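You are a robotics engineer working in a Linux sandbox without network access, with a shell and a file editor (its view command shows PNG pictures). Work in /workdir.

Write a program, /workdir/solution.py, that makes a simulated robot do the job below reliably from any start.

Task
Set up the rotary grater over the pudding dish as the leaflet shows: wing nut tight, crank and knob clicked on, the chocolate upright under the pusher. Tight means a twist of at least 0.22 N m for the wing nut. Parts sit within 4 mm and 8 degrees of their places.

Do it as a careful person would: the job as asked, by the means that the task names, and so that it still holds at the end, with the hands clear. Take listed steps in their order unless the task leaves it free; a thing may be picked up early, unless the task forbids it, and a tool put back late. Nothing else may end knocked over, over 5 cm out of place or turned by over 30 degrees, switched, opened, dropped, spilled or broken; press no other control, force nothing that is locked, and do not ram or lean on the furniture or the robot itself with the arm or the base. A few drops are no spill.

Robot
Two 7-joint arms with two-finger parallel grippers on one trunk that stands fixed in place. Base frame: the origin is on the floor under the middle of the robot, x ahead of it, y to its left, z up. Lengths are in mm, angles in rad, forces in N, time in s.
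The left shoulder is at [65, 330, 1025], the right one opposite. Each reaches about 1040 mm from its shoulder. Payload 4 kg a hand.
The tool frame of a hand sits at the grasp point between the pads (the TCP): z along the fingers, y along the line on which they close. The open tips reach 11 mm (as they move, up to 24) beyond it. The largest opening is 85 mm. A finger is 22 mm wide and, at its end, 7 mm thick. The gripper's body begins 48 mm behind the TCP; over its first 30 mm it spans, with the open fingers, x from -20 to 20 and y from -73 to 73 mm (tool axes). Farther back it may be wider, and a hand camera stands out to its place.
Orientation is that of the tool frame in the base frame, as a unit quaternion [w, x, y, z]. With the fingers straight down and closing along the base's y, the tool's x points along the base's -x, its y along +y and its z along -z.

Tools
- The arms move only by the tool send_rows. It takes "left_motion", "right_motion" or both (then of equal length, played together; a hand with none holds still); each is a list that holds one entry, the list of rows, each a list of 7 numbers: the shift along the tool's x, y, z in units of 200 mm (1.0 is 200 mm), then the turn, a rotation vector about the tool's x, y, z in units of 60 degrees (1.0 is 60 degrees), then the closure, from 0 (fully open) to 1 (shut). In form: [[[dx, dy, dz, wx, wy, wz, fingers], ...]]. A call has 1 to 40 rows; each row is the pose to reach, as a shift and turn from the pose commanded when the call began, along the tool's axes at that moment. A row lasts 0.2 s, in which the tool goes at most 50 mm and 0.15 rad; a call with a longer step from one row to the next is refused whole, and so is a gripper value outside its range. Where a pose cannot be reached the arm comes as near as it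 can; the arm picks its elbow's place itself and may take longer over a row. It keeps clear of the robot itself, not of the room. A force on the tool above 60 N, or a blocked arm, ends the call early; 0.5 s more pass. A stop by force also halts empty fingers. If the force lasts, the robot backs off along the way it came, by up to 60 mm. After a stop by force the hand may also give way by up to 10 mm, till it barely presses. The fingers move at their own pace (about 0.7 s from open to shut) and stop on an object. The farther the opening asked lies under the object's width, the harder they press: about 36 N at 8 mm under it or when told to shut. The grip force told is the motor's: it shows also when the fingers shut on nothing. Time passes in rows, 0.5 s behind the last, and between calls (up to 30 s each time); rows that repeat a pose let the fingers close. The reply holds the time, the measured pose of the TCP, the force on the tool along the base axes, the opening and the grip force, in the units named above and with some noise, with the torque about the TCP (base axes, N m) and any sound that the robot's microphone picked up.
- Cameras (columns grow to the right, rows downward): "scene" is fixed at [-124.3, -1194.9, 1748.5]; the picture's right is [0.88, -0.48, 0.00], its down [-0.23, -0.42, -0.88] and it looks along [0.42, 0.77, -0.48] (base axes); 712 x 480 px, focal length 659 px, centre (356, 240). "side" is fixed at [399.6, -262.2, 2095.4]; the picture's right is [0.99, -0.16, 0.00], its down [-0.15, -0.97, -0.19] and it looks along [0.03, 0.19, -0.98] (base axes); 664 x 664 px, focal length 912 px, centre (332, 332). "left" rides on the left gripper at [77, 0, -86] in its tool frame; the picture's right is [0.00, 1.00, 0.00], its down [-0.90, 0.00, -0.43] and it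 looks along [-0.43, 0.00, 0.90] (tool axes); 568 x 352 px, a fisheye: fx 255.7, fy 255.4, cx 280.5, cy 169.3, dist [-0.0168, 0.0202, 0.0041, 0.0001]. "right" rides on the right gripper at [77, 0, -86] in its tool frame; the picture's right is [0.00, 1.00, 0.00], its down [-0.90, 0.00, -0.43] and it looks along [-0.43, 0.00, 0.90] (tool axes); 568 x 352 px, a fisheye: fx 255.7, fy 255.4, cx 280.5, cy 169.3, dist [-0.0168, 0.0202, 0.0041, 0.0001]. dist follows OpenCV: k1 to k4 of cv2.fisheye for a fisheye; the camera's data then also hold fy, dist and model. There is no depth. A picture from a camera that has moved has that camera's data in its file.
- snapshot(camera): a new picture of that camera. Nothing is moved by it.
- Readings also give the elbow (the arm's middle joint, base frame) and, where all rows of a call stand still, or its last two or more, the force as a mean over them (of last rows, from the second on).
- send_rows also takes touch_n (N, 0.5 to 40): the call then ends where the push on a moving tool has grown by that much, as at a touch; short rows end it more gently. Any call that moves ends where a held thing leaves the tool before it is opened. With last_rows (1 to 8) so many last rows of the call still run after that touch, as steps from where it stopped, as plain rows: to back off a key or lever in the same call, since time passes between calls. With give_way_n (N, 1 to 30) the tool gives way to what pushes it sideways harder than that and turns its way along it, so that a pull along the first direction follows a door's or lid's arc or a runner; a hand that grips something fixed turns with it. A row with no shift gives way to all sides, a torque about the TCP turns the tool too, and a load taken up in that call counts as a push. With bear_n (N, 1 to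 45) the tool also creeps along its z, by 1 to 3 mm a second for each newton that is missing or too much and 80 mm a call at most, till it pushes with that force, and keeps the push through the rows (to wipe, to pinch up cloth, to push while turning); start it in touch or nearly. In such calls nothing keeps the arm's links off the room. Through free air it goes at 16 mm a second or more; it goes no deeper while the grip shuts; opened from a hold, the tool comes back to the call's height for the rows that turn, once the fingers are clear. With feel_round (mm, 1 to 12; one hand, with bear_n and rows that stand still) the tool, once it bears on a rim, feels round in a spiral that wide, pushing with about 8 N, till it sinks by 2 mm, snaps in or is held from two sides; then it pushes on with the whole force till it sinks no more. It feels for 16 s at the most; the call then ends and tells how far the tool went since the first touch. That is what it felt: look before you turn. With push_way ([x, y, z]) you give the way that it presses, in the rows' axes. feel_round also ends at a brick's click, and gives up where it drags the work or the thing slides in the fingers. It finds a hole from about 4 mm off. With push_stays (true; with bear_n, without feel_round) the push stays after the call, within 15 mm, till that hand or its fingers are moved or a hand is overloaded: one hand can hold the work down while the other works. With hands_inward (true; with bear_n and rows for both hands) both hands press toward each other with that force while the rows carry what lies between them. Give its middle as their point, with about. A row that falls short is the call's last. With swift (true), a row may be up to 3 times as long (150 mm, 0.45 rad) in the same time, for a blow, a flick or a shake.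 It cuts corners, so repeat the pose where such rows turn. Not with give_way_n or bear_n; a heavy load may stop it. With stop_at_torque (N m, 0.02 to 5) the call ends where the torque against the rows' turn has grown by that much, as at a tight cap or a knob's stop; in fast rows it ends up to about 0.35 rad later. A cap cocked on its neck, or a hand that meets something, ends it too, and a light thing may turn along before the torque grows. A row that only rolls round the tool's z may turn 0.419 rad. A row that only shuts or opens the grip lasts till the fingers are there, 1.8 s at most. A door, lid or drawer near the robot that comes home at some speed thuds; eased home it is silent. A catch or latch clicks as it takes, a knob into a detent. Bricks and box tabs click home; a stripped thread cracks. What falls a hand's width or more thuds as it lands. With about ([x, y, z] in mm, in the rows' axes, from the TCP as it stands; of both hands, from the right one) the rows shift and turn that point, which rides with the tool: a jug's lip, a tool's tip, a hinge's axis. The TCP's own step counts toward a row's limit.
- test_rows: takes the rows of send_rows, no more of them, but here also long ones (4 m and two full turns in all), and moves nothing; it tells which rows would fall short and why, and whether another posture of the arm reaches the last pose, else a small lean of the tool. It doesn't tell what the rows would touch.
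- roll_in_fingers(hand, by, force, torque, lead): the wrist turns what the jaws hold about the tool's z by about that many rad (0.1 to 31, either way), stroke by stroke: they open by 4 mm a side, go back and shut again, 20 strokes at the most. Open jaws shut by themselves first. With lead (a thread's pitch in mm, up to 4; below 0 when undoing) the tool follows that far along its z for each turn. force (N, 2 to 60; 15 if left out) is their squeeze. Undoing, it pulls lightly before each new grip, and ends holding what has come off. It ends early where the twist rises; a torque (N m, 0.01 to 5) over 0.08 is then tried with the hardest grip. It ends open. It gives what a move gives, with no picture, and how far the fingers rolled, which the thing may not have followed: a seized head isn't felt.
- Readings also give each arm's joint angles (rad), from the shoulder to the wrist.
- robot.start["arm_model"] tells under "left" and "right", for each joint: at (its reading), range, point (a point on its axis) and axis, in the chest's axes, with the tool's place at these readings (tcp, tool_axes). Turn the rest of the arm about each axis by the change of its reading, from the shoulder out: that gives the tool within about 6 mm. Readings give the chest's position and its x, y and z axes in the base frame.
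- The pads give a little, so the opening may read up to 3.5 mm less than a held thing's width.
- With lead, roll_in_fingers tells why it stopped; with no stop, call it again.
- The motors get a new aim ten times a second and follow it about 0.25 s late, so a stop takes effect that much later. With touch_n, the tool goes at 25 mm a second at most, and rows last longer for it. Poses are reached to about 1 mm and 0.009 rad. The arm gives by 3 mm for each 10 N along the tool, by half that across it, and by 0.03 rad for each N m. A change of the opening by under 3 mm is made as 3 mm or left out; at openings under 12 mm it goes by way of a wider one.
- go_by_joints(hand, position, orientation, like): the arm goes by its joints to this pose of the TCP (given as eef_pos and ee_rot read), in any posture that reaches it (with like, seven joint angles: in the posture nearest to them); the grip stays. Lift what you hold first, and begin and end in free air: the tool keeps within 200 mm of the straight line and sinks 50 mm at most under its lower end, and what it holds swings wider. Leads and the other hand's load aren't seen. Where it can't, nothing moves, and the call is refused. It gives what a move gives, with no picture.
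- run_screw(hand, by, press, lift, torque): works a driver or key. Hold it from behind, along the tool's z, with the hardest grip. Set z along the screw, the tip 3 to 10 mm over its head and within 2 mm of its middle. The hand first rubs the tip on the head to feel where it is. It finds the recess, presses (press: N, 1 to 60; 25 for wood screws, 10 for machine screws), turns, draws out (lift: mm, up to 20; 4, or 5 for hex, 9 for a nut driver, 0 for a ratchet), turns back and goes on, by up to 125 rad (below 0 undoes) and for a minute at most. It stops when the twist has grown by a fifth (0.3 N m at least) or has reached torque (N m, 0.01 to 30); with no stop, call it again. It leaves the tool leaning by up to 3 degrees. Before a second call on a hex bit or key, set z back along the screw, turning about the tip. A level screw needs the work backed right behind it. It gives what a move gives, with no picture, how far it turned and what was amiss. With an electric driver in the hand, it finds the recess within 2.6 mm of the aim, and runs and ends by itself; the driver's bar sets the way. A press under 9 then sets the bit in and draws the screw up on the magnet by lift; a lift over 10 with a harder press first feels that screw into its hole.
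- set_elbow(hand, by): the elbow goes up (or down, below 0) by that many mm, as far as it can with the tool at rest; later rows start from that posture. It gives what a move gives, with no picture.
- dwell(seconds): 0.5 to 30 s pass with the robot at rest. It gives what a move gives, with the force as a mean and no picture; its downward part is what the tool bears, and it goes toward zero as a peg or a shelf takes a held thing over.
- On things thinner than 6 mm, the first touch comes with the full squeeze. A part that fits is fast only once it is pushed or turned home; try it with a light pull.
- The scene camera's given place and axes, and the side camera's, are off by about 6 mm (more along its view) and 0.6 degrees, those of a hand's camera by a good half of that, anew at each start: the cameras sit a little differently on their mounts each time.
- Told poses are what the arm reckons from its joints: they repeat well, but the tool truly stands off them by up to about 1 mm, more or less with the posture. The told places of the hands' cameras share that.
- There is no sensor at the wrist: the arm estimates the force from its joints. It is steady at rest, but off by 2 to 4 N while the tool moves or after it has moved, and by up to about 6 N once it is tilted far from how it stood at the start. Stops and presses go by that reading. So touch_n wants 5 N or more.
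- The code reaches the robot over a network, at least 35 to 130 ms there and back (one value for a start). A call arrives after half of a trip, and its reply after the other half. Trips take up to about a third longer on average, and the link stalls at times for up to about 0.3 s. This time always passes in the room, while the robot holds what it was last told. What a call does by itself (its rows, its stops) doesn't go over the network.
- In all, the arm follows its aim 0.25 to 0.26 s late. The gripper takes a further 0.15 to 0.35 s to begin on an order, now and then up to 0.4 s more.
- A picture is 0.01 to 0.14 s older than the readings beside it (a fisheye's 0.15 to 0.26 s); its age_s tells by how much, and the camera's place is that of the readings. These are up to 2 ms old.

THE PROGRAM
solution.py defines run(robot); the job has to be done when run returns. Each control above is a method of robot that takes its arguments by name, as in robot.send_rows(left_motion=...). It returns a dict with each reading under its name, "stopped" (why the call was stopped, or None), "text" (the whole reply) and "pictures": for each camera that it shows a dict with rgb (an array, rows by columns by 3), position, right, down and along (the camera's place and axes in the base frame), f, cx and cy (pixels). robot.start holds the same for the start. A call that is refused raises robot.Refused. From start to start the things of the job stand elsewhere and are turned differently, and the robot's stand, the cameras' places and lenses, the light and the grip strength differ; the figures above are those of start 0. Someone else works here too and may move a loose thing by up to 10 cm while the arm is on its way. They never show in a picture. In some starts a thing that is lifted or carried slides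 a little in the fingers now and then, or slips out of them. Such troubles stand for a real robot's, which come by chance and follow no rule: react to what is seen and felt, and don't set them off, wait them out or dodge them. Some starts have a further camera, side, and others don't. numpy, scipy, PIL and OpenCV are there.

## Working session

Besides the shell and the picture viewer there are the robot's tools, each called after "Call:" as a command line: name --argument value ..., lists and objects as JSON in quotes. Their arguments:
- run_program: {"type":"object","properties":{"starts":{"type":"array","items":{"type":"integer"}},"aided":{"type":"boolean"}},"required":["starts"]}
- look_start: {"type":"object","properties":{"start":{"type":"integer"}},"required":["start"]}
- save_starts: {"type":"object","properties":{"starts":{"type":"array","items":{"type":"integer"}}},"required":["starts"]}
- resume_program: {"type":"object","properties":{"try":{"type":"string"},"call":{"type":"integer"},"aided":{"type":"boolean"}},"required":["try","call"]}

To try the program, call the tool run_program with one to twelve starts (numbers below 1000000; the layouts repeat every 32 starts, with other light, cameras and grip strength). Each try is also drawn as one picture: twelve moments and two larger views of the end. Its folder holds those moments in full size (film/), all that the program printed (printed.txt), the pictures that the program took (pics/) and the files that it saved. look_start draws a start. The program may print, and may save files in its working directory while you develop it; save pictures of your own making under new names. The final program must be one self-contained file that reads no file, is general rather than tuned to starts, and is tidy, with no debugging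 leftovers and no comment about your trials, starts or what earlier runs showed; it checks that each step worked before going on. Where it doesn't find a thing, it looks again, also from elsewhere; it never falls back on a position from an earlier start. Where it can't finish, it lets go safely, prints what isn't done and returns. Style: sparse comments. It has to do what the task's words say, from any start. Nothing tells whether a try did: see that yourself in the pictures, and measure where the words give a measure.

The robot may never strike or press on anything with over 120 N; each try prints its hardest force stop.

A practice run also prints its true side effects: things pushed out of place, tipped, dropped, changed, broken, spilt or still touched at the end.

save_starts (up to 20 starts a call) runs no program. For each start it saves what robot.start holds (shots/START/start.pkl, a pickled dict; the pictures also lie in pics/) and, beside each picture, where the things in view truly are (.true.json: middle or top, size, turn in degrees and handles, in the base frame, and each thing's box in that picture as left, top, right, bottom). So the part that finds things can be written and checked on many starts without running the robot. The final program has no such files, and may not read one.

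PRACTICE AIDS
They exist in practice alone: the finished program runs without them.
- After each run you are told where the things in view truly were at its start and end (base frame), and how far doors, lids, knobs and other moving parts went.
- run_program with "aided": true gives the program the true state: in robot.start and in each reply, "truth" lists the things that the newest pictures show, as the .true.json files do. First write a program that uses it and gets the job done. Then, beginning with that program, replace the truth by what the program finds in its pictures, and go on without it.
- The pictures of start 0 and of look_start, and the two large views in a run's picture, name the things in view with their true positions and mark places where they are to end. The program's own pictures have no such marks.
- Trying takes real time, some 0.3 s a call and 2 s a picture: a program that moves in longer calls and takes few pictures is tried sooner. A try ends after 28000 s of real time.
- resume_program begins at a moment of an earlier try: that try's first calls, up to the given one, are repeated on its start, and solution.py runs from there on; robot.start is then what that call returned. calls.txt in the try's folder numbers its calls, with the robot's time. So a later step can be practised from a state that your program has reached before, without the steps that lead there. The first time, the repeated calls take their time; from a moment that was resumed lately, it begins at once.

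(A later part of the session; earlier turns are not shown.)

Call:
run_program --starts '[116,117,118,119,120,121,122,123,124,125,126,127]' --aided false

```text
start 116: the program ran to its end; ended at 1112 s after 579 calls; force stops 0; side effects: none; picture: runs/058_start116/film.png
truly, at the start (base frame, mm): grater base middle [551.0, 105.0, 927.0], turned -87.0 degrees; grater housing middle [553.0, 275.0, 965.0], turned -134.0 degrees; thick washer middle [440.0, 150.0, 904.0], turned 81.0 degrees; pudding dish middle [680.0, 308.0, 918.0], turned -95.0 degrees; grater drum middle [695.0, 199.0, 929.0], turned -85.0 degrees; grater hopper middle [482.0, -53.0, 920.0], turned -129.0 degrees; chocolate chunk middle [608.0, -128.0, 915.0], turned -54.0 degrees; grater pusher middle [702.0, -54.0, 928.0], turned 73.0 degrees; wing nut middle [580.0, -31.0, 909.0], turned -134.0 degrees; grater crank middle [671.0, 27.0, 915.0], turned 123.0 degrees; crank knob middle [447.0, 63.0, 912.0], turned -17.0 degrees; small burner cap middle [619.0, -302.0, 931.0], turned -90.0 degrees; front left knob middle [493.0, -374.0, 921.0], turned to 0.0 degrees (shut 0.0, open 160.0); small burner crown middle [619.0, -302.0, 923.0], turned -90.0 degrees; pan support middle [619.0, -302.0, 931.0], turned -90.0 degrees; oven mode dial middle [385.0, -279.0, 808.0], turned to 0.0 degrees (shut 0.0, open 270.0)
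truly, at the end (base frame, mm): grater base middle [550.0, 106.0, 927.0], turned -89.0 degrees; grater housing middle [543.0, 74.0, 983.0], turned -89.0 degrees; thick washer middle [508.0, 76.0, 929.0], turned 62.0 degrees; pudding dish middle [565.0, 144.0, 927.0], turned 132.0 degrees; grater drum middle [565.0, 76.0, 1007.0], turned 1.0 degrees; grater hopper middle [566.0, 77.0, 1057.0], turned -89.0 degrees; chocolate chunk middle [564.0, 77.0, 1044.0], turned -2.0 degrees; grater pusher middle [566.0, 77.0, 1087.0], turned 91.0 degrees; wing nut middle [508.0, 76.0, 942.0], turned 152.0 degrees; grater crank middle [566.0, 29.0, 983.0], turned -168.0 degrees; crank knob middle [566.0, 17.0, 956.0], turned 1.0 degrees; oven mode dial middle [385.0, -279.0, 808.0], turned to 0.0 degrees (shut 0.0, open 270.0); front left knob middle [493.0, -374.0, 921.0], turned to 0.0 degrees (shut 0.0, open 160.0); back left knob middle [493.0, -427.0, 921.0], turned to 0.0 degrees (shut 0.0, open 160.0)
truly, parts that move: front left knob turns from 0 (shut) to 160 (open) degrees: 0 at the start, 0 to 0 on the way, 0 at the end; oven mode dial turns from 0 (shut) to 270 (open) degrees: 0 at the start, 0 to 0 on the way, 0 at the end; back left knob turns from 0 (shut) to 160 (open) degrees: 0 at the start, 0 to 0 on the way, 0 at the end; top left drawer unit drawer slides from 0 (shut) to 470 (open) mm: 0 at the start, 0 to 0 on the way, 0 at the end; fridge door turns from 0 (shut) to 112 (open) degrees: 0 at the start, 0 to 0 on the way, 0 at the end; second left drawer unit drawer slides from 0 (shut) to 470 (open) mm: 0 at the start, 0 to 0 on the way, 0 at the end
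trying again: the chocolate has slipped out of the fingers
the grater is set up

start 117: the program ran to its end; ended at 1271 s after 637 calls; force stops 0; side effects: none; picture: runs/058_start117/film.png
truly, at the start (base frame, mm): grater base middle [475.0, 1.0, 927.0], turned -100.0 degrees; grater housing middle [506.0, 171.0, 965.0], turned -111.0 degrees; thick washer middle [570.0, -137.0, 904.0], turned -120.0 degrees; pudding dish middle [657.0, 196.0, 918.0], turned -7.0 degrees; grater drum middle [654.0, 90.0, 929.0], turned -104.0 degrees; grater hopper middle [623.0, -203.0, 920.0], turned -41.0 degrees; chocolate chunk middle [484.0, -152.0, 915.0], turned -36.0 degrees; grater pusher middle [424.0, -153.0, 928.0], turned 160.0 degrees; wing nut middle [413.0, 209.0, 909.0], turned -174.0 degrees; grater crank middle [663.0, -92.0, 915.0], turned 94.0 degrees; crank knob middle [589.0, -67.0, 912.0], turned -137.0 degrees; drum rest middle [654.0, 93.0, 906.0], turned -96.0 degrees; top left drawer unit drawer middle [578.0, 8.0, 780.0], slid to 0.0 (shut 0.0, open 470.0); small burner cap middle [569.0, -402.0, 931.0], turned -90.0 degrees; front left knob middle [443.0, -474.0, 921.0], turned to 0.0 degrees (shut 0.0, open 160.0); small burner crown middle [569.0, -402.0, 923.0], turned -90.0 degrees
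truly, at the end (base frame, mm): grater base middle [473.0, 0.0, 927.0], turned -101.0 degrees; grater housing middle [460.0, -30.0, 983.0], turned -102.0 degrees; thick washer middle [426.0, -20.0, 929.0], turned -111.0 degrees; pudding dish middle [495.0, 34.0, 927.0], turned -158.0 degrees; grater drum middle [482.0, -33.0, 1007.0], turned -12.0 degrees; grater hopper middle [483.0, -32.0, 1057.0], turned -102.0 degrees; chocolate chunk middle [481.0, -34.0, 1044.0], turned -101.0 degrees; grater pusher middle [482.0, -31.0, 1087.0], turned -101.0 degrees; wing nut middle [426.0, -21.0, 942.0], turned 10.0 degrees; grater crank middle [472.0, -79.0, 983.0], turned 180.0 degrees; crank knob middle [470.0, -91.0, 956.0], turned 168.0 degrees; fridge door middle [311.0, 581.0, 1262.0], turned to 0.0 degrees (shut 0.0, open 112.0); oven mode dial middle [335.0, -379.0, 808.0], turned to 0.0 degrees (shut 0.0, open 270.0); front left knob middle [443.0, -474.0, 921.0], turned to 0.0 degrees (shut 0.0, open 160.0); back left knob middle [443.0, -527.0, 921.0], turned to 0.0 degrees (shut 0.0, open 160.0)
truly, parts that move: top left drawer unit drawer slides from 0 (shut) to 470 (open) mm: 0 at the start, 0 to 0 on the way, 0 at the end; front left knob turns from 0 (shut) to 160 (open) degrees: 0 at the start, 0 to 0 on the way, 0 at the end; oven mode dial turns from 0 (shut) to 270 (open) degrees: 0 at the start, 0 to 0 on the way, 0 at the end; back left knob turns from 0 (shut) to 160 (open) degrees: 0 at the start, 0 to 0 on the way, 0 at the end; fridge door turns from 0 (shut) to 112 (open) degrees: 0 at the start, 0 to 0 on the way, 0 at the end; second left drawer unit drawer slides from 0 (shut) to 470 (open) mm: 0 at the start, 0 to 0 on the way, 0 at the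 end
trying again: the fingers have missed the washer
the grater is set up

start 118: the program ran to its end; ended at 1166 s after 608 calls; force stops 0; side effects: none; picture: runs/058_start118/film.png
truly, at the start (base frame, mm): grater base middle [488.0, 19.0, 927.0], turned -89.0 degrees; grater housing middle [463.0, 200.0, 965.0], turned -90.0 degrees; thick washer middle [389.0, -94.0, 904.0], turned -84.0 degrees; pudding dish middle [569.0, 195.0, 918.0], turned 27.0 degrees; grater drum middle [625.0, 72.0, 929.0], turned -83.0 degrees; grater hopper middle [556.0, -154.0, 920.0], turned 92.0 degrees; chocolate chunk middle [630.0, -87.0, 915.0], turned -61.0 degrees; grater pusher middle [630.0, -206.0, 928.0], turned -102.0 degrees; wing nut middle [369.0, 180.0, 909.0], turned 80.0 degrees; grater crank middle [425.0, -160.0, 915.0], turned -140.0 degrees; crank knob middle [503.0, -214.0, 912.0], turned 104.0 degrees; small burner cap middle [569.0, -402.0, 931.0], turned -90.0 degrees; small burner crown middle [569.0, -402.0, 923.0], turned -90.0 degrees; pan support middle [569.0, -402.0, 931.0], turned -90.0 degrees; front left knob middle [443.0, -474.0, 921.0], turned to 0.0 degrees (shut 0.0, open 160.0); oven mode dial middle [335.0, -379.0, 808.0], turned to 0.0 degrees (shut 0.0, open 270.0)
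truly, at the end (base frame, mm): grater base middle [486.0, 18.0, 927.0], turned -89.0 degrees; grater housing middle [480.0, -15.0, 983.0], turned -89.0 degrees; thick washer middle [444.0, -12.0, 929.0], turned -107.0 degrees; pudding dish middle [501.0, 56.0, 927.0], turned -77.0 degrees; grater drum middle [502.0, -13.0, 1007.0], turned -177.0 degrees; grater hopper middle [502.0, -11.0, 1057.0], turned 91.0 degrees; chocolate chunk middle [502.0, -11.0, 1045.0], turned -84.0 degrees; grater pusher middle [501.0, -12.0, 1088.0], turned -89.0 degrees; wing nut middle [444.0, -13.0, 942.0], turned -18.0 degrees; grater crank middle [503.0, -60.0, 983.0], turned -11.0 degrees; crank knob middle [503.0, -72.0, 956.0], turned -2.0 degrees; fridge door middle [311.0, 581.0, 1262.0], turned to 0.0 degrees (shut 0.0, open 112.0); oven mode dial middle [335.0, -379.0, 808.0], turned to 0.0 degrees (shut 0.0, open 270.0); front left knob middle [443.0, -474.0, 921.0], turned to 0.0 degrees (shut 0.0, open 160.0); back left knob middle [443.0, -527.0, 921.0], turned to 0.0 degrees (shut 0.0, open 160.0)
truly, parts that move: front left knob turns from 0 (shut) to 160 (open) degrees: 0 at the start, 0 to 0 on the way, 0 at the end; oven mode dial turns from 0 (shut) to 270 (open) degrees: 0 at the start, 0 to 0 on the way, 0 at the end; back left knob turns from 0 (shut) to 160 (open) degrees: 0 at the start, 0 to 0 on the way, 0 at the end; top left drawer unit drawer slides from 0 (shut) to 470 (open) mm: 0 at the start, 0 to 0 on the way, 0 at the end; fridge door turns from 0 (shut) to 112 (open) degrees: 0 at the start, 0 to 0 on the way, 0 at the end; second left drawer unit drawer slides from 0 (shut) to 470 (open) mm: 0 at the start, 0 to 0 on the way, 0 at the end
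trying again: the wing nut isn't tight yet
trying again: the knob has slipped out of the fingers
the grater is set up

start 119: the program ran to its end; ended at 1370 s after 728 calls; force stops 0; side effects: none; picture: runs/058_start119/film.png
truly, at the start (base frame, mm): grater base middle [508.0, 0.0, 927.0], turned 96.0 degrees; grater housing middle [435.0, 185.0, 965.0], turned -140.0 degrees; thick washer middle [409.0, -72.0, 904.0], turned 84.0 degrees; pudding dish middle [550.0, 188.0, 918.0], turned 4.0 degrees; grater drum middle [645.0, 112.0, 929.0], turned -96.0 degrees; grater hopper middle [666.0, 11.0, 920.0], turned -126.0 degrees; chocolate chunk middle [387.0, -145.0, 915.0], turned -50.0 degrees; grater pusher middle [661.0, -212.0, 928.0], turned 54.0 degrees; wing nut middle [643.0, -90.0, 909.0], turned 75.0 degrees; grater crank middle [573.0, -185.0, 915.0], turned -102.0 degrees; crank knob middle [449.0, -135.0, 912.0], turned 8.0 degrees; small burner cap middle [569.0, -402.0, 931.0], turned -90.0 degrees; small burner crown middle [569.0, -402.0, 923.0], turned -90.0 degrees; pan support middle [569.0, -402.0, 931.0], turned -90.0 degrees; front left knob middle [443.0, -474.0, 921.0], turned to 0.0 degrees (shut 0.0, open 160.0); drum rest middle [645.0, 115.0, 906.0], turned -88.0 degrees
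truly, at the end (base frame, mm): grater base middle [519.0, 0.0, 927.0], turned -90.0 degrees; grater housing middle [512.0, -32.0, 983.0], turned -90.0 degrees; thick washer middle [477.0, -30.0, 929.0], turned 96.0 degrees; pudding dish middle [534.0, 38.0, 927.0], turned -99.0 degrees; grater drum middle [534.0, -31.0, 1007.0], turned 0.0 degrees; grater hopper middle [534.0, -30.0, 1057.0], turned -90.0 degrees; chocolate chunk middle [532.0, -29.0, 1044.0], turned -90.0 degrees; grater pusher middle [532.0, -29.0, 1087.0], turned 90.0 degrees; wing nut middle [476.0, -29.0, 942.0], turned -16.0 degrees; grater crank middle [534.0, -78.0, 983.0], turned -170.0 degrees; crank knob middle [534.0, -90.0, 956.0], turned 180.0 degrees; fridge door middle [311.0, 581.0, 1262.0], turned to 0.0 degrees (shut 0.0, open 112.0); oven mode dial middle [335.0, -379.0, 808.0], turned to 0.0 degrees (shut 0.0, open 270.0); front left knob middle [443.0, -474.0, 921.0], turned to 0.0 degrees (shut 0.0, open 160.0); back left knob middle [443.0, -527.0, 921.0], turned to 0.0 degrees (shut 0.0, open 160.0)
truly, parts that move: front left knob turns from 0 (shut) to 160 (open) degrees: 0 at the start, 0 to 0 on the way, 0 at the end; oven mode dial turns from 0 (shut) to 270 (open) degrees: 0 at the start, 0 to 0 on the way, 0 at the end; top left drawer unit drawer slides from 0 (shut) to 470 (open) mm: 0 at the start, 0 to 0 on the way, 0 at the end; back left knob turns from 0 (shut) to 160 (open) degrees: 0 at the start, 0 to 0 on the way, 0 at the end; fridge door turns from 0 (shut) to 112 (open) degrees: 0 at the start, 0 to 0 on the way, 0 at the end; second left drawer unit drawer slides from 0 (shut) to 470 (open) mm: 0 at the start, 0 to 0 on the way, 0 at the end
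trying again: the knob can't be seen where expected
the grater is set up

start 120: the program ran to its end; ended at 1493 s after 865 calls; force stops 0; side effects: none; picture: runs/058_start120/film.png
truly, at the start (base frame, mm): grater base middle [549.0, 68.0, 927.0], turned -90.0 degrees; grater housing middle [512.0, 248.0, 965.0], turned -83.0 degrees; thick washer middle [437.0, 171.0, 904.0], turned 41.0 degrees; pudding dish middle [695.0, 262.0, 918.0], turned 21.0 degrees; grater drum middle [719.0, 146.0, 929.0], turned -101.0 degrees; grater hopper middle [719.0, -72.0, 920.0], turned 1.0 degrees; chocolate chunk middle [612.0, -165.0, 915.0], turned -15.0 degrees; grater pusher middle [674.0, 37.0, 928.0], turned 38.0 degrees; wing nut middle [608.0, -105.0, 909.0], turned 0.0 degrees; grater crank middle [494.0, -71.0, 915.0], turned -18.0 degrees; crank knob middle [600.0, 198.0, 912.0], turned -73.0 degrees; drum rest middle [719.0, 149.0, 906.0], turned -92.0 degrees; top left drawer unit drawer middle [628.0, 58.0, 780.0], slid to 0.0 (shut 0.0, open 470.0)
truly, at the end (base frame, mm): grater base middle [548.0, 68.0, 927.0], turned -90.0 degrees; grater housing middle [542.0, 36.0, 983.0], turned -91.0 degrees; thick washer middle [505.0, 39.0, 929.0], turned 6.0 degrees; pudding dish middle [564.0, 105.0, 927.0], turned -119.0 degrees; grater drum middle [564.0, 38.0, 1007.0], turned -90.0 degrees; grater hopper middle [563.0, 39.0, 1057.0], turned 90.0 degrees; chocolate chunk middle [561.0, 39.0, 1045.0], turned -1.0 degrees; grater pusher middle [563.0, 39.0, 1088.0], turned 90.0 degrees; wing nut middle [506.0, 39.0, 942.0], turned -15.0 degrees; grater crank middle [564.0, -10.0, 983.0], turned -12.0 degrees; crank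 knob middle [565.0, -22.0, 956.0], turned 1.0 degrees; fridge door middle [361.0, 631.0, 1262.0], turned to 0.0 degrees (shut 0.0, open 112.0); oven mode dial middle [385.0, -329.0, 808.0], turned to 0.0 degrees (shut 0.0, open 270.0); front left knob middle [493.0, -424.0, 921.0], turned to 0.0 degrees (shut 0.0, open 160.0); back left knob middle [493.0, -477.0, 921.0], turned to 0.0 degrees (shut 0.0, open 160.0)
truly, parts that move: top left drawer unit drawer slides from 0 (shut) to 470 (open) mm: 0 at the start, 0 to 0 on the way, 0 at the end; oven mode dial turns from 0 (shut) to 270 (open) degrees: 0 at the start, 0 to 0 on the way, 0 at the end; front left knob turns from 0 (shut) to 160 (open) degrees: 0 at the start, 0 to 0 on the way, 0 at the end; back left knob turns from 0 (shut) to 160 (open) degrees: 0 at the start, 0 to 0 on the way, 0 at the end; fridge door turns from 0 (shut) to 112 (open) degrees: 0 at the start, 0 to 0 on the way, 0 at the end; second left drawer unit drawer slides from 0 (shut) to 470 (open) mm: 0 at the start, 0 to 0 on the way, 0 at the end
trying again: the fingers have missed the chocolate
the grater is set up

start 121: the program ran to its end; ended at 1024 s after 553 calls; force stops 0; side effects: none; picture: runs/058_start121/film.png
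truly, at the start (base frame, mm): grater base middle [560.0, 69.0, 927.0], turned -92.0 degrees; grater housing middle [568.0, 261.0, 965.0], turned 98.0 degrees; thick washer middle [440.0, 172.0, 904.0], turned 46.0 degrees; pudding dish middle [692.0, 246.0, 918.0], turned -93.0 degrees; grater drum middle [695.0, 110.0, 929.0], turned -110.0 degrees; grater hopper middle [444.0, -24.0, 920.0], turned 12.0 degrees; chocolate chunk middle [593.0, -107.0, 915.0], turned -36.0 degrees; grater pusher middle [528.0, -103.0, 928.0], turned -104.0 degrees; wing nut middle [425.0, 223.0, 909.0], turned -128.0 degrees; grater crank middle [672.0, -124.0, 915.0], turned -22.0 degrees; crank knob middle [451.0, 82.0, 912.0], turned 1.0 degrees; fridge door middle [361.0, 631.0, 1262.0], turned to 0.0 degrees (shut 0.0, open 112.0)
truly, at the end (base frame, mm): grater base middle [559.0, 68.0, 927.0], turned -92.0 degrees; grater housing middle [552.0, 36.0, 983.0], turned -91.0 degrees; thick washer middle [516.0, 39.0, 929.0], turned 24.0 degrees; pudding dish middle [575.0, 105.0, 927.0], turned 143.0 degrees; grater drum middle [574.0, 37.0, 1007.0], turned 179.0 degrees; grater hopper middle [573.0, 39.0, 1057.0], turned 89.0 degrees; chocolate chunk middle [571.0, 38.0, 1044.0], turned -2.0 degrees; grater pusher middle [573.0, 39.0, 1087.0], turned -91.0 degrees; wing nut middle [516.0, 39.0, 942.0], turned 173.0 degrees; grater crank middle [573.0, -10.0, 983.0], turned -5.0 degrees; crank knob middle [573.0, -22.0, 956.0], turned 178.0 degrees; fridge door middle [361.0, 631.0, 1262.0], turned to 0.0 degrees (shut 0.0, open 112.0); oven mode dial middle [385.0, -329.0, 808.0], turned to 0.0 degrees (shut 0.0, open 270.0); front left knob middle [493.0, -424.0,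 921.0], turned to 0.0 degrees (shut 0.0, open 160.0); back left knob middle [493.0, -477.0, 921.0], turned to 0.0 degrees (shut 0.0, open 160.0)
truly, parts that move: fridge door turns from 0 (shut) to 112 (open) degrees: 0 at the start, 0 to 0 on the way, 0 at the end; front left knob turns from 0 (shut) to 160 (open) degrees: 0 at the start, 0 to 0 on the way, 0 at the end; oven mode dial turns from 0 (shut) to 270 (open) degrees: 0 at the start, 0 to 0 on the way, 0 at the end; back left knob turns from 0 (shut) to 160 (open) degrees: 0 at the start, 0 to 0 on the way, 0 at the end; top left drawer unit drawer slides from 0 (shut) to 470 (open) mm: 0 at the start, 0 to 0 on the way, 0 at the end; second left drawer unit drawer slides from 0 (shut) to 470 (open) mm: 0 at the start, 0 to 0 on the way, 0 at the end
the grater is set up

start 122: the program ran to its end; ended at 999 s after 532 calls; force stops 0; side effects: none; picture: runs/058_start122/film.png
truly, at the start (base frame, mm): grater base middle [473.0, 69.0, 927.0], turned -4.0 degrees; grater housing middle [481.0, 236.0, 965.0], turned -121.0 degrees; thick washer middle [380.0, -110.0, 904.0], turned 118.0 degrees; pudding dish middle [659.0, 254.0, 918.0], turned 155.0 degrees; grater drum middle [660.0, 92.0, 929.0], turned -124.0 degrees; grater hopper middle [661.0, -19.0, 920.0], turned -113.0 degrees; chocolate chunk middle [567.0, -39.0, 915.0], turned 96.0 degrees; grater pusher middle [651.0, -148.0, 928.0], turned -18.0 degrees; wing nut middle [574.0, 207.0, 909.0], turned -165.0 degrees; grater crank middle [436.0, -164.0, 915.0], turned -171.0 degrees; crank knob middle [586.0, -103.0, 912.0], turned 5.0 degrees; small burner cap middle [569.0, -352.0, 931.0], turned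 -90.0 degrees; small burner crown middle [569.0, -352.0, 923.0], turned -90.0 degrees; pan support middle [569.0, -352.0, 931.0], turned -90.0 degrees; front left knob middle [443.0, -424.0, 921.0], turned to 0.0 degrees (shut 0.0, open 160.0); drum rest middle [662.0, 95.0, 906.0], turned -115.0 degrees
truly, at the end (base frame, mm): grater base middle [471.0, 68.0, 927.0], turned -89.0 degrees; grater housing middle [465.0, 36.0, 983.0], turned -89.0 degrees; thick washer middle [430.0, 37.0, 929.0], turned 69.0 degrees; pudding dish middle [486.0, 106.0, 927.0], turned 35.0 degrees; grater drum middle [487.0, 38.0, 1007.0], turned -175.0 degrees; grater hopper middle [486.0, 39.0, 1057.0], turned -89.0 degrees; chocolate chunk middle [488.0, 42.0, 1045.0], turned 91.0 degrees; grater pusher middle [485.0, 40.0, 1088.0], turned -90.0 degrees; wing nut middle [429.0, 37.0, 942.0], turned -174.0 degrees; grater crank middle [487.0, -9.0, 983.0], turned -139.0 degrees; crank knob middle [487.0, -22.0, 956.0], turned 180.0 degrees; fridge door middle [311.0, 631.0, 1262.0], turned to 0.0 degrees (shut 0.0, open 112.0); oven mode dial middle [335.0, -329.0, 808.0], turned to 0.0 degrees (shut 0.0, open 270.0); front left knob middle [443.0, -424.0, 921.0], turned to 0.0 degrees (shut 0.0, open 160.0); back left knob middle [443.0, -477.0, 921.0], turned to 0.0 degrees (shut 0.0, open 160.0)
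truly, parts that move: front left knob turns from 0 (shut) to 160 (open) degrees: 0 at the start, 0 to 0 on the way, 0 at the end; oven mode dial turns from 0 (shut) to 270 (open) degrees: 0 at the start, 0 to 0 on the way, 0 at the end; top left drawer unit drawer slides from 0 (shut) to 470 (open) mm: 0 at the start, 0 to 0 on the way, 0 at the end; back left knob turns from 0 (shut) to 160 (open) degrees: 0 at the start, 0 to 0 on the way, 0 at the end; fridge door turns from 0 (shut) to 112 (open) degrees: 0 at the start, 0 to 0 on the way, 0 at the end; second left drawer unit drawer slides from 0 (shut) to 470 (open) mm: 0 at the start, 0 to 0 on the way, 0 at the end
the grater is set up

start 123: the program ran to its end; ended at 1189 s after 596 calls; force stops 0; side effects: none; picture: runs/058_start123/film.png
truly, at the start (base frame, mm): grater base middle [549.0, 18.0, 927.0], turned -90.0 degrees; grater housing middle [486.0, 220.0, 965.0], turned 110.0 degrees; thick washer middle [422.0, 51.0, 904.0], turned 99.0 degrees; pudding dish middle [646.0, 215.0, 918.0], turned 154.0 degrees; grater drum middle [705.0, 92.0, 929.0], turned -82.0 degrees; grater hopper middle [670.0, -47.0, 920.0], turned -153.0 degrees; chocolate chunk middle [475.0, -136.0, 915.0], turned -172.0 degrees; grater pusher middle [446.0, -21.0, 928.0], turned 166.0 degrees; wing nut middle [494.0, 141.0, 909.0], turned 6.0 degrees; grater crank middle [643.0, -216.0, 915.0], turned -163.0 degrees; crank knob middle [580.0, -113.0, 912.0], turned 121.0 degrees; fridge door middle [361.0, 581.0, 1262.0], turned to 0.0 degrees (shut 0.0, open 112.0); oven mode dial middle [385.0, -379.0, 808.0], turned to 0.0 degrees (shut 0.0, open 270.0); front left knob middle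 [493.0, -474.0, 921.0], turned to 0.0 degrees (shut 0.0, open 160.0)
truly, at the end (base frame, mm): grater base middle [548.0, 18.0, 927.0], turned -91.0 degrees; grater housing middle [541.0, -14.0, 983.0], turned -91.0 degrees; thick washer middle [506.0, -11.0, 929.0], turned 5.0 degrees; pudding dish middle [564.0, 56.0, 927.0], turned 67.0 degrees; grater drum middle [563.0, -13.0, 1007.0], turned 179.0 degrees; grater hopper middle [563.0, -11.0, 1057.0], turned -91.0 degrees; chocolate chunk middle [565.0, -12.0, 1045.0], turned 179.0 degrees; grater pusher middle [565.0, -12.0, 1088.0], turned 89.0 degrees; wing nut middle [505.0, -11.0, 942.0], turned -24.0 degrees; grater crank middle [561.0, -60.0, 984.0], turned -174.0 degrees; crank knob middle [560.0, -72.0, 956.0], turned 178.0 degrees; fridge door middle [361.0, 581.0, 1262.0], turned to 0.0 degrees (shut 0.0, open 112.0); oven mode dial middle [385.0, -379.0, 808.0], turned to 0.0 degrees (shut 0.0, open 270.0); front left knob middle [493.0, -474.0, 921.0], turned to 0.0 degrees (shut 0.0, open 160.0)
truly, parts that move: fridge door turns from 0 (shut) to 112 (open) degrees: 0 at the start, 0 to 0 on the way, 0 at the end; oven mode dial turns from 0 (shut) to 270 (open) degrees: 0 at the start, 0 to 0 on the way, 0 at the end; front left knob turns from 0 (shut) to 160 (open) degrees: 0 at the start, 0 to 0 on the way, 0 at the end; top left drawer unit drawer slides from 0 (shut) to 470 (open) mm: 0 at the start, 0 to 0 on the way, 0 at the end; back left knob turns from 0 (shut) to 160 (open) degrees: 0 at the start, 0 to 0 on the way, 0 at the end; second left drawer unit drawer slides from 0 (shut) to 470 (open) mm: 0 at the start, 0 to 0 on the way, 0 at the end
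trying again: the dish can't be seen where expected
the grater is set up

start 124: the program ran to its end; ended at 1170 s after 624 calls; force stops 0; side effects: none; picture: runs/058_start124/film.png
truly, at the start (base frame, mm): grater base middle [561.0, 77.0, 927.0], turned -86.0 degrees; grater housing middle [496.0, 238.0, 965.0], turned 115.0 degrees; thick washer middle [704.0, -37.0, 904.0], turned 29.0 degrees; pudding dish middle [663.0, 259.0, 918.0], turned 172.0 degrees; grater drum middle [697.0, 154.0, 929.0], turned -106.0 degrees; grater hopper middle [579.0, -90.0, 920.0], turned 74.0 degrees; chocolate chunk middle [595.0, -167.0, 915.0], turned -31.0 degrees; grater pusher middle [672.0, 41.0, 928.0], turned -100.0 degrees; wing nut middle [591.0, 244.0, 909.0], turned -177.0 degrees; grater crank middle [465.0, -119.0, 915.0], turned -156.0 degrees; crank knob middle [449.0, 3.0, 912.0], turned 102.0 degrees; small burner cap middle [619.0, -352.0, 931.0], turned -90.0 degrees; small burner crown middle [619.0, -352.0, 923.0], turned -90.0 degrees; pan support middle [619.0, -352.0, 931.0], turned -90.0 degrees; drum rest middle [697.0, 157.0, 906.0], turned -98.0 degrees; front left knob middle [493.0, -424.0, 921.0], turned to 0.0 degrees (shut 0.0, open 160.0)
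truly, at the end (base frame, mm): grater base middle [560.0, 74.0, 927.0], turned -86.0 degrees; grater housing middle [556.0, 42.0, 983.0], turned -87.0 degrees; thick washer middle [521.0, 41.0, 929.0], turned 167.0 degrees; pudding dish middle [573.0, 112.0, 927.0], turned 12.0 degrees; grater drum middle [578.0, 44.0, 1007.0], turned 3.0 degrees; grater hopper middle [578.0, 46.0, 1057.0], turned 94.0 degrees; chocolate chunk middle [575.0, 48.0, 1044.0], turned 3.0 degrees; grater pusher middle [576.0, 46.0, 1087.0], turned -86.0 degrees; wing nut middle [520.0, 42.0, 942.0], turned 174.0 degrees; grater crank middle [581.0, -3.0, 983.0], turned -174.0 degrees; crank knob middle [581.0, -15.0, 956.0], turned -177.0 degrees; fridge door middle [361.0, 631.0, 1262.0], turned to 0.0 degrees (shut 0.0, open 112.0); oven mode dial middle [385.0, -329.0, 808.0], turned to 0.0 degrees (shut 0.0, open 270.0); front left knob middle [493.0, -424.0, 921.0], turned to 0.0 degrees (shut 0.0, open 160.0); back left knob middle [493.0, -477.0, 921.0], turned to 0.0 degrees (shut 0.0, open 160.0)
truly, parts that move: front left knob turns from 0 (shut) to 160 (open) degrees: 0 at the start, 0 to 0 on the way, 0 at the end; oven mode dial turns from 0 (shut) to 270 (open) degrees: 0 at the start, 0 to 0 on the way, 0 at the end; back left knob turns from 0 (shut) to 160 (open) degrees: 0 at the start, 0 to 0 on the way, 0 at the end; top left drawer unit drawer slides from 0 (shut) to 470 (open) mm: 0 at the start, 0 to 0 on the way, 0 at the end; fridge door turns from 0 (shut) to 112 (open) degrees: 0 at the start, 0 to 0 on the way, 0 at the end; second left drawer unit drawer slides from 0 (shut) to 470 (open) mm: 0 at the start, 0 to 0 on the way, 0 at the end
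trying again: the crank can't be seen where expected
the grater is set up

start 125: the program ran to its end; ended at 1074 s after 596 calls; force stops 0; side effects: none; picture: runs/058_start125/film.png
truly, at the start (base frame, mm): grater base middle [476.0, -101.0, 927.0], turned -75.0 degrees; grater housing middle [400.0, 78.0, 965.0], turned -15.0 degrees; thick washer middle [519.0, 104.0, 904.0], turned 51.0 degrees; pudding dish middle [629.0, 111.0, 918.0], turned -87.0 degrees; grater drum middle [624.0, -38.0, 929.0], turned -127.0 degrees; grater hopper middle [618.0, -276.0, 920.0], turned 116.0 degrees; chocolate chunk middle [529.0, 42.0, 915.0], turned 142.0 degrees; grater pusher middle [695.0, -328.0, 928.0], turned 38.0 degrees; wing nut middle [478.0, -266.0, 909.0], turned -42.0 degrees; grater crank middle [555.0, -323.0, 915.0], turned 99.0 degrees; crank knob middle [610.0, -131.0, 912.0], turned -61.0 degrees; drum rest middle [625.0, -35.0, 906.0], turned -119.0 degrees; top left drawer unit drawer middle [578.0, -92.0, 780.0], slid to 0.0 (shut 0.0, open 470.0); grater leaflet middle [816.0, -82.0, 1033.0], turned -90.0 degrees; fridge door middle [311.0, 481.0, 1262.0], turned to 0.0 degrees (shut 0.0, open 112.0)
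truly, at the end (base frame, mm): grater base middle [475.0, -101.0, 927.0], turned -75.0 degrees; grater housing middle [478.0, -133.0, 983.0], turned -75.0 degrees; thick washer middle [442.0, -140.0, 929.0], turned -9.0 degrees; pudding dish middle [481.0, -60.0, 927.0], turned 158.0 degrees; grater drum middle [498.0, -126.0, 1007.0], turned 15.0 degrees; grater hopper middle [498.0, -125.0, 1057.0], turned 106.0 degrees; chocolate chunk middle [496.0, -123.0, 1044.0], turned 105.0 degrees; grater pusher middle [497.0, -125.0, 1088.0], turned 106.0 degrees; wing nut middle [442.0, -140.0, 942.0], turned -134.0 degrees; grater crank middle [511.0, -171.0, 984.0], turned -134.0 degrees; crank knob middle [514.0, -183.0, 956.0], turned 15.0 degrees; fridge door middle [311.0, 481.0, 1262.0], turned to 0.0 degrees (shut 0.0, open 112.0); oven mode dial middle [335.0, -479.0, 808.0], turned to 0.0 degrees (shut 0.0, open 270.0)
truly, parts that move: top left drawer unit drawer slides from 0 (shut) to 470 (open) mm: 0 at the start, 0 to 0 on the way, 0 at the end; fridge door turns from 0 (shut) to 112 (open) degrees: 0 at the start, 0 to 0 on the way, 0 at the end; oven mode dial turns from 0 (shut) to 270 (open) degrees: 0 at the start, 0 to 0 on the way, 0 at the end; second left drawer unit drawer slides from 0 (shut) to 470 (open) mm: 0 at the start, 0 to 0 on the way, 0 at the end; front left knob turns from 0 (shut) to 160 (open) degrees: 0 at the start, 0 to 0 on the way, 0 at the end; back left knob turns from 0 (shut) to 160 (open) degrees: 0 at the start, 0 to 0 on the way, 0 at the end
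the grater is set up

start 126: the program crashed; ended at 107 s after 64 calls; force stops 0; side effects: none; picture: runs/058_start126/film.png
truly, at the start (base frame, mm): grater base middle [498.0, 86.0, 927.0], turned -91.0 degrees; grater housing middle [536.0, 287.0, 965.0], turned -95.0 degrees; thick washer middle [401.0, 234.0, 904.0], turned 134.0 degrees; pudding dish middle [637.0, 300.0, 918.0], turned 101.0 degrees; grater drum middle [656.0, 202.0, 929.0], turned -97.0 degrees; grater hopper middle [647.0, 57.0, 920.0], turned 120.0 degrees; chocolate chunk middle [673.0, -47.0, 915.0], turned -8.0 degrees; grater pusher middle [450.0, -64.0, 928.0], turned 101.0 degrees; wing nut middle [381.0, 59.0, 909.0], turned -81.0 degrees; grater crank middle [610.0, -76.0, 915.0], turned 93.0 degrees; crank knob middle [433.0, 336.0, 912.0], turned 142.0 degrees; fridge door middle [311.0, 681.0, 1262.0], turned to 0.0 degrees (shut 0.0, open 112.0); small burner cap middle [569.0, -302.0, 931.0], turned -90.0 degrees; small burner crown middle [569.0, -302.0, 923.0], turned -90.0 degrees; pan support middle [569.0, -302.0, 931.0], turned -90.0 degrees; drum rest middle [656.0, 205.0, 906.0], turned -89.0 degrees
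truly, at the end (base frame, mm): grater base middle [498.0, 86.0, 927.0], turned -91.0 degrees; grater housing middle [536.0, 287.0, 965.0], turned -95.0 degrees; thick washer middle [401.0, 234.0, 904.0], turned 134.0 degrees; pudding dish middle [637.0, 300.0, 918.0], turned 101.0 degrees; grater drum middle [656.0, 202.0, 929.0], turned -97.0 degrees; grater hopper middle [647.0, 57.0, 920.0], turned 120.0 degrees; chocolate chunk middle [673.0, -47.0, 915.0], turned -8.0 degrees; grater pusher middle [450.0, -64.0, 928.0], turned 101.0 degrees; wing nut middle [381.0, 59.0, 909.0], turned -81.0 degrees; grater crank middle [610.0, -76.0, 915.0], turned 93.0 degrees; crank knob middle [433.0, 336.0, 912.0], turned 142.0 degrees; front left knob middle [443.0, -374.0, 921.0], turned to 0.0 degrees (shut 0.0, open 160.0); oven mode dial middle [335.0, -279.0, 808.0], turned to 0.0 degrees (shut 0.0, open 270.0); back left knob middle [443.0, -427.0, 921.0], turned to 0.0 degrees (shut 0.0, open 160.0); fridge door middle [311.0, 681.0, 1262.0], turned to 0.0 degrees (shut 0.0, open 112.0)
truly, parts that move: fridge door turns from 0 (shut) to 112 (open) degrees: 0 at the start, 0 to 0 on the way, 0 at the end; front left knob turns from 0 (shut) to 160 (open) degrees: 0 at the start, 0 to 0 on the way, 0 at the end; oven mode dial turns from 0 (shut) to 270 (open) degrees: 0 at the start, 0 to 0 on the way, 0 at the end; back left knob turns from 0 (shut) to 160 (open) degrees: 0 at the start, 0 to 0 on the way, 0 at the end; top left drawer unit drawer slides from 0 (shut) to 470 (open) mm: 0 at the start, 0 to 0 on the way, 0 at the end; second left drawer unit drawer slides from 0 (shut) to 470 (open) mm: 0 at the start, 0 to 0 on the way, 0 at the end
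trying again: the right camera doesn't show its fingers
not done: the housing isn't mounted; the washer isn't mounted; the nut isn't mounted; the dish isn't mounted; the drum isn't mounted; the crank isn't mounted; the knob isn't mounted; the hopper isn't mounted; the chocolate isn't mounted; the pusher isn't mounted; the wing nut isn't tight
Traceback (most recent call last):
  File "solution.py", line 2494, in run
    job.do()
    ~~~~~~^^
  File "solution.py", line 2467, in do
    if not self.step():
           ~~~~~~~~~^^
  File "solution.py", line 2433, in step
    self.get_bearings()
    ~~~~~~~~~~~~~~~~~^^
  File "solution.py", line 1612, in get_bearings
    self.corner = find_hob([arm.view(self.reply) for arm in self.arms])
                            ~~~~~~~~^^^^^^^^^^^^
  File "solution.py", line 1133, in view
    return View(reply["pictures"][self.side], self.mount, apply(self.T, hand_screen(self.opening)))
                ~~~~~~~~~~~~~~~~~^^^^^^^^^^^
KeyError: 'right'

start 127: the program ran to its end; ended at 1078 s after 588 calls; force stops 0; side effects: none; picture: runs/058_start127/film.png
truly, at the start (base frame, mm): grater base middle [536.0, 108.0, 927.0], turned 85.0 degrees; grater housing middle [475.0, 253.0, 965.0], turned -86.0 degrees; thick washer middle [506.0, -97.0, 904.0], turned -149.0 degrees; pudding dish middle [644.0, 250.0, 918.0], turned 86.0 degrees; grater drum middle [658.0, 107.0, 929.0], turned -91.0 degrees; grater hopper middle [461.0, -42.0, 920.0], turned -86.0 degrees; chocolate chunk middle [424.0, 103.0, 915.0], turned 71.0 degrees; grater pusher middle [664.0, -7.0, 928.0], turned 158.0 degrees; wing nut middle [559.0, -45.0, 909.0], turned 6.0 degrees; grater crank middle [590.0, -132.0, 915.0],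 turned 75.0 degrees; crank knob middle [417.0, -108.0, 912.0], turned 164.0 degrees; small burner cap middle [569.0, -352.0, 931.0], turned -90.0 degrees; small burner crown middle [569.0, -352.0, 923.0], turned -90.0 degrees; pan support middle [569.0, -352.0, 931.0], turned -90.0 degrees; front left knob middle [443.0, -424.0, 921.0], turned to 0.0 degrees (shut 0.0, open 160.0); back left knob middle [443.0, -477.0, 921.0], turned to 0.0 degrees (shut 0.0, open 160.0)
truly, at the end (base frame, mm): grater base middle [514.0, 102.0, 927.0], turned -77.0 degrees; grater housing middle [515.0, 69.0, 983.0], turned -77.0 degrees; thick washer middle [479.0, 63.0, 929.0], turned 145.0 degrees; pudding dish middle [521.0, 141.0, 927.0], turned -18.0 degrees; grater drum middle [536.0, 75.0, 1007.0], turned 12.0 degrees; grater hopper middle [536.0, 76.0, 1057.0], turned -77.0 degrees; chocolate chunk middle [537.0, 78.0, 1045.0], turned 103.0 degrees; grater pusher middle [537.0, 77.0, 1088.0], turned 103.0 degrees; wing nut middle [479.0, 63.0, 942.0], turned -23.0 degrees; grater crank middle [547.0, 29.0, 984.0], turned -53.0 degrees; crank knob middle [550.0, 17.0, 956.0], turned -180.0 degrees; fridge door middle [311.0, 631.0, 1262.0], turned to 0.0 degrees (shut 0.0, open 112.0); oven mode dial middle [335.0, -329.0, 808.0], turned to 0.0 degrees (shut 0.0, open 270.0); front left knob middle [443.0, -424.0, 921.0], turned to 0.0 degrees (shut 0.0, open 160.0); back left knob middle [443.0, -477.0, 921.0], turned to 0.0 degrees (shut 0.0, open 160.0)
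truly, parts that move: front left knob turns from 0 (shut) to 160 (open) degrees: 0 at the start, 0 to 0 on the way, 0 at the end; back left knob turns from 0 (shut) to 160 (open) degrees: 0 at the start, 0 to 0 on the way, 0 at the end; oven mode dial turns from 0 (shut) to 270 (open) degrees: 0 at the start, 0 to 0 on the way, 0 at the end; fridge door turns from 0 (shut) to 112 (open) degrees: 0 at the start, 0 to 0 on the way, 0 at the end; top left drawer unit drawer slides from 0 (shut) to 470 (open) mm: 0 at the start, 0 to 0 on the way, 0 at the end; second left drawer unit drawer slides from 0 (shut) to 470 (open) mm: 0 at the start, 0 to 0 on the way, 0 at the end
the grater is set up
```

```bash
cd /workdir; sed -n 1,78p src/j_watch.py; grep -n "^def camera_mount" -A32 src/d_see.py; grep -n "^def find_hob" -A34 src/d_see.py; ls runs/058_start126/pics/*.png | xargs -n1 basename | tr '\n' ' '; ./py mont.py v/o.png 3 0.75 runs/058_start126/pics/*_right.png
```

```text
# ---------------------------------------------------------------- keeping track of the things

SURVEY = ((60, 100, -60), (200, 110, -45), (200, 270, 0), (190, 420, 45), (50, 420, 90), (50, 270, 30))
LEFT_SURVEY = ((60, 400, 30), (170, 440, -45), (110, 250, 0))
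LARGE, SMALL = ("base", "housing", "drum", "dish", "hopper", "crank", "pusher"), ("chocolate", "knob", "washer", "nut")
NEAR_ALIKE = {"knob": shift(z=35) @ DOWN, "hopper": turn(EZ, 90), "pusher": turn(EZ, 90)}
IN_FINGERS, SLIPPED = vec(0.7, 0.3, 0.7, 0.5, 1.5, 0.5), vec(1.5, 0.4, 1.5, 1, 3, 1)
SEATED = vec(1.5, 1.5, 1.5, 3, 3, 3)
THREE_SIDES = ((0, 80), (60, 50), (-60, 50))


class Watch(Cell):
    def __init__(self, robot):
        super().__init__(robot)
        self.missing, self.ruled_out = set(LARGE + SMALL), defaultdict(list)
        self.oriented = False

    def assembly(self):
        return {name: T for name, T in self.at.items() if name not in self.loose and name != "rest"}

    def aloft(self, name):
        return centre(name, self.at[name])[2] > COUNTER + 100

    def known(self):
        gone = self.missing | (set(self.assembly()) if "base" in self.missing else set())
        return {name: T for name, T in self.at.items() if name not in gone}

    def put(self, name, T):
        """Note a thing's new pose; what is mounted on the base goes with it."""
        if name == "base" and name in self.at:
            change = T @ inv(self.at[name])
            self.at.update({part: change @ A for part, A in self.assembly().items()})
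        self.at[name] = T
        self.missing.discard(name)

    def note_rest(self):
        """The drum's rest is under the drum, if that lies so high."""
        T = self.at["drum"]
        if abs(centre("drum", T)[2] - COUNTER - 29) < 1:
            self.at["rest"] = shift(*apply(T, (0, 0, 51))[:2], COUNTER) @ turn(EZ, heading(T[:3, 2]))

    def calibrate(self, arm, views):
        for attempt in range(4):
            mount = camera_mount([view.pic for view in views]) if views else None
            if mount is not None:
                return self.remount(arm, views, mount)
            views += self.survey(arm, [(120, 400 - 90 * attempt, 40 * attempt)])
        raise Trouble(f"the {arm.side} camera doesn't show its fingers")

    def remount(self, arm, views, mount):
        arm.mount = mount
        for view in views:
            view.mount = mount

    def get_bearings(self):
        """Find the counter, tune the hands' cameras and find the parts."""
        self.corner = find_hob([arm.view(self.reply) for arm in self.arms])
        if self.corner is None:
            self.corner = find_hob([View(self.robot.snapshot(camera="scene")["pictures"]["scene"], screen=np.zeros((0, 3, 3)))])
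        if self.corner is None:
            raise Trouble("the counter isn't in sight")
        self.room, seen = kitchen(self.corner), {}
        for arm, stops in ((self.left, LEFT_SURVEY), (self.right, SURVEY)):
            seen[arm] = self.survey(arm, stops)
            self.calibrate(arm, seen[arm])
        views = seen[self.left] + seen[self.right]
        self.recognise(views, LARGE)
        for arm in (self.right, self.left, self.right) if self.at else ():
            self.remount(arm, seen[arm], camera_lean(seen[arm], self.at))
            for name, T in self.at.items():
                self.at[name] = refit(views, name, T, self.at).pose
        finds, self.oriented = self.recognise(views, LARGE) | self.recognise(views, SMALL), True
        for name in finds:
            if finds[name] < 0.62:
                self.check_find(name)

63:def camera_mount(pictures):
64-    """How a hand's camera truly sits, from pictures of its open fingers; None if they don't show well."""
65-    views, mesh = [View(pic) for pic in pictures], finger_mesh()
66-    for view in views:
67-        view.told = EYE
68-    best = Match(None, 0, 0)
69-    for x, y, z in [(0, 0, 0), *product((-3, 3), (0, -3, 3), (0, -6, 6))]:
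70-        best = max(best, fit(views, mesh, shift(x, y, z), vec(5, 5, 5, 0.25, 0.25, 0.25)), key=share)
71-        if best.share > 0.9:
72-            break
73-    return inv(EYE) @ inv(best.pose) @ EYE if best.share > 0.75 else None
74-
75-
76-def camera_lean(views, at):
77-    """The mount, turned about the fingertips so that the things too lie where the pictures show them."""
78-    mesh, tips, turns = scene(at), shift(z=5), [np.zeros(3)]
79-    for view in views:
80-        frame = view.told @ inv(EYE) @ tips
81-        match = fit([view], mesh, np.eye(4), vec(0.3, 0.3, 0.3, 0.6, 0.6, 0.6), frame, [[view.screen]])
82-        turns += [rotvec(inv(frame) @ match.pose @ frame)] * 2 * int(match.share > 0.5)
83-    return inv(EYE) @ tips @ pose(R=rot(-np.mean(turns, 0))) @ inv(tips) @ EYE @ views[0].mount
84-
85-
86-# ---------------------------------------------------------------- finding things
87-
88-def plane(xs, ys, z):
89-    return np.stack([*np.meshgrid(xs, ys, indexing="ij"), np.full((len(xs), len(ys)), z)], -1)
90-
91-
92-def find_hob(views):
93-    """The front left corner of the dark hob in the light counter, or None."""
94-    P = plane(np.arange(100, 1000, 2), np.arange(-900, 500, 2), COUNTER + 2)
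95-    X, Y, _ = plane(np.arange(-100, 101, 2), np.arange(-100, 101, 2), 0).transpose(2, 0, 1)
92:def find_hob(views):
93-    """The front left corner of the dark hob in the light counter, or None."""
94-    P = plane(np.arange(100, 1000, 2), np.arange(-900, 500, 2), COUNTER + 2)
95-    X, Y, _ = plane(np.arange(-100, 101, 2), np.arange(-100, 101, 2), 0).transpose(2, 0, 1)
96-    hob = (X > 0) & (Y < 0)
97-    outside, inside = (X > -40) & ~hob & (np.maximum(-X, Y) < 30), hob & (np.minimum(X, -Y) < 30)
98-    pattern = (outside / outside.sum() - inside / inside.sum()).astype(np.float32)
99-    score = 0
100-    for view in views:
101-        uv = view.project(P)
102-        bright = np.clip((view.sample(view.channels, uv)[..., 0] - 55) / 25, -1, 1) * view.sees(uv)
103-        score = score + np.maximum(cv2.filter2D(bright, -1, pattern) - 1, 0) ** 2
104-    return P.reshape(-1, 3)[score.argmax(), :2] if score.max() > 0.3 else None
105-
106-
107-@cache
108-def level_edges(name, k):
109-    """Points and directions of the level edges that a part in its k-th rest shows from above."""
110-    mesh, T, edges = MESH[name], rests(name)[k], []
111-    for S in spins(4):
112-        C = S @ turn(EX, 22) @ turn(EZ, 20) @ shift(z=1000) @ DOWN
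113-        view = View(dict(rgb=np.full((300, 300, 3), 99), position=C[:3, 3], right=C[:3, 0], down=C[:3, 1], along=C[:3, 2],
114-                         f=1000, cx=150, cy=150))
115-        idx, s, _, _ = view.edge_points(mesh, T, step=1.5)
116-        a, b = apply(T, mesh.edges[idx, 0]), apply(T, mesh.edges[idx, 1])
117-        edges.append(np.c_[a + s * (b - a), unit(b - a)])
118-    edges = np.concatenate(edges)
119-    edges = np.random.default_rng(0).permutation(edges[np.abs(edges[:, 5]) < 0.4])[:130]
120-    return edges[:, :3], np.degrees(np.arctan2(edges[:, 4], edges[:, 3]))
121-
122-
123-class Scan:
124-    """For each place above the counter and each of eight directions: how well the views agree on a level edge there,
125-    the known things aside."""
126-
000_left.png 000_right.png 000_scene.png 000_side.png 010_left.png 014_left.png 017_left.png 032_right.png 035_right.png 039_right.png 043_right.png 049_right.png 054_right.png 060_right.png 065_right.png 073_right.png 078_right.png 
```

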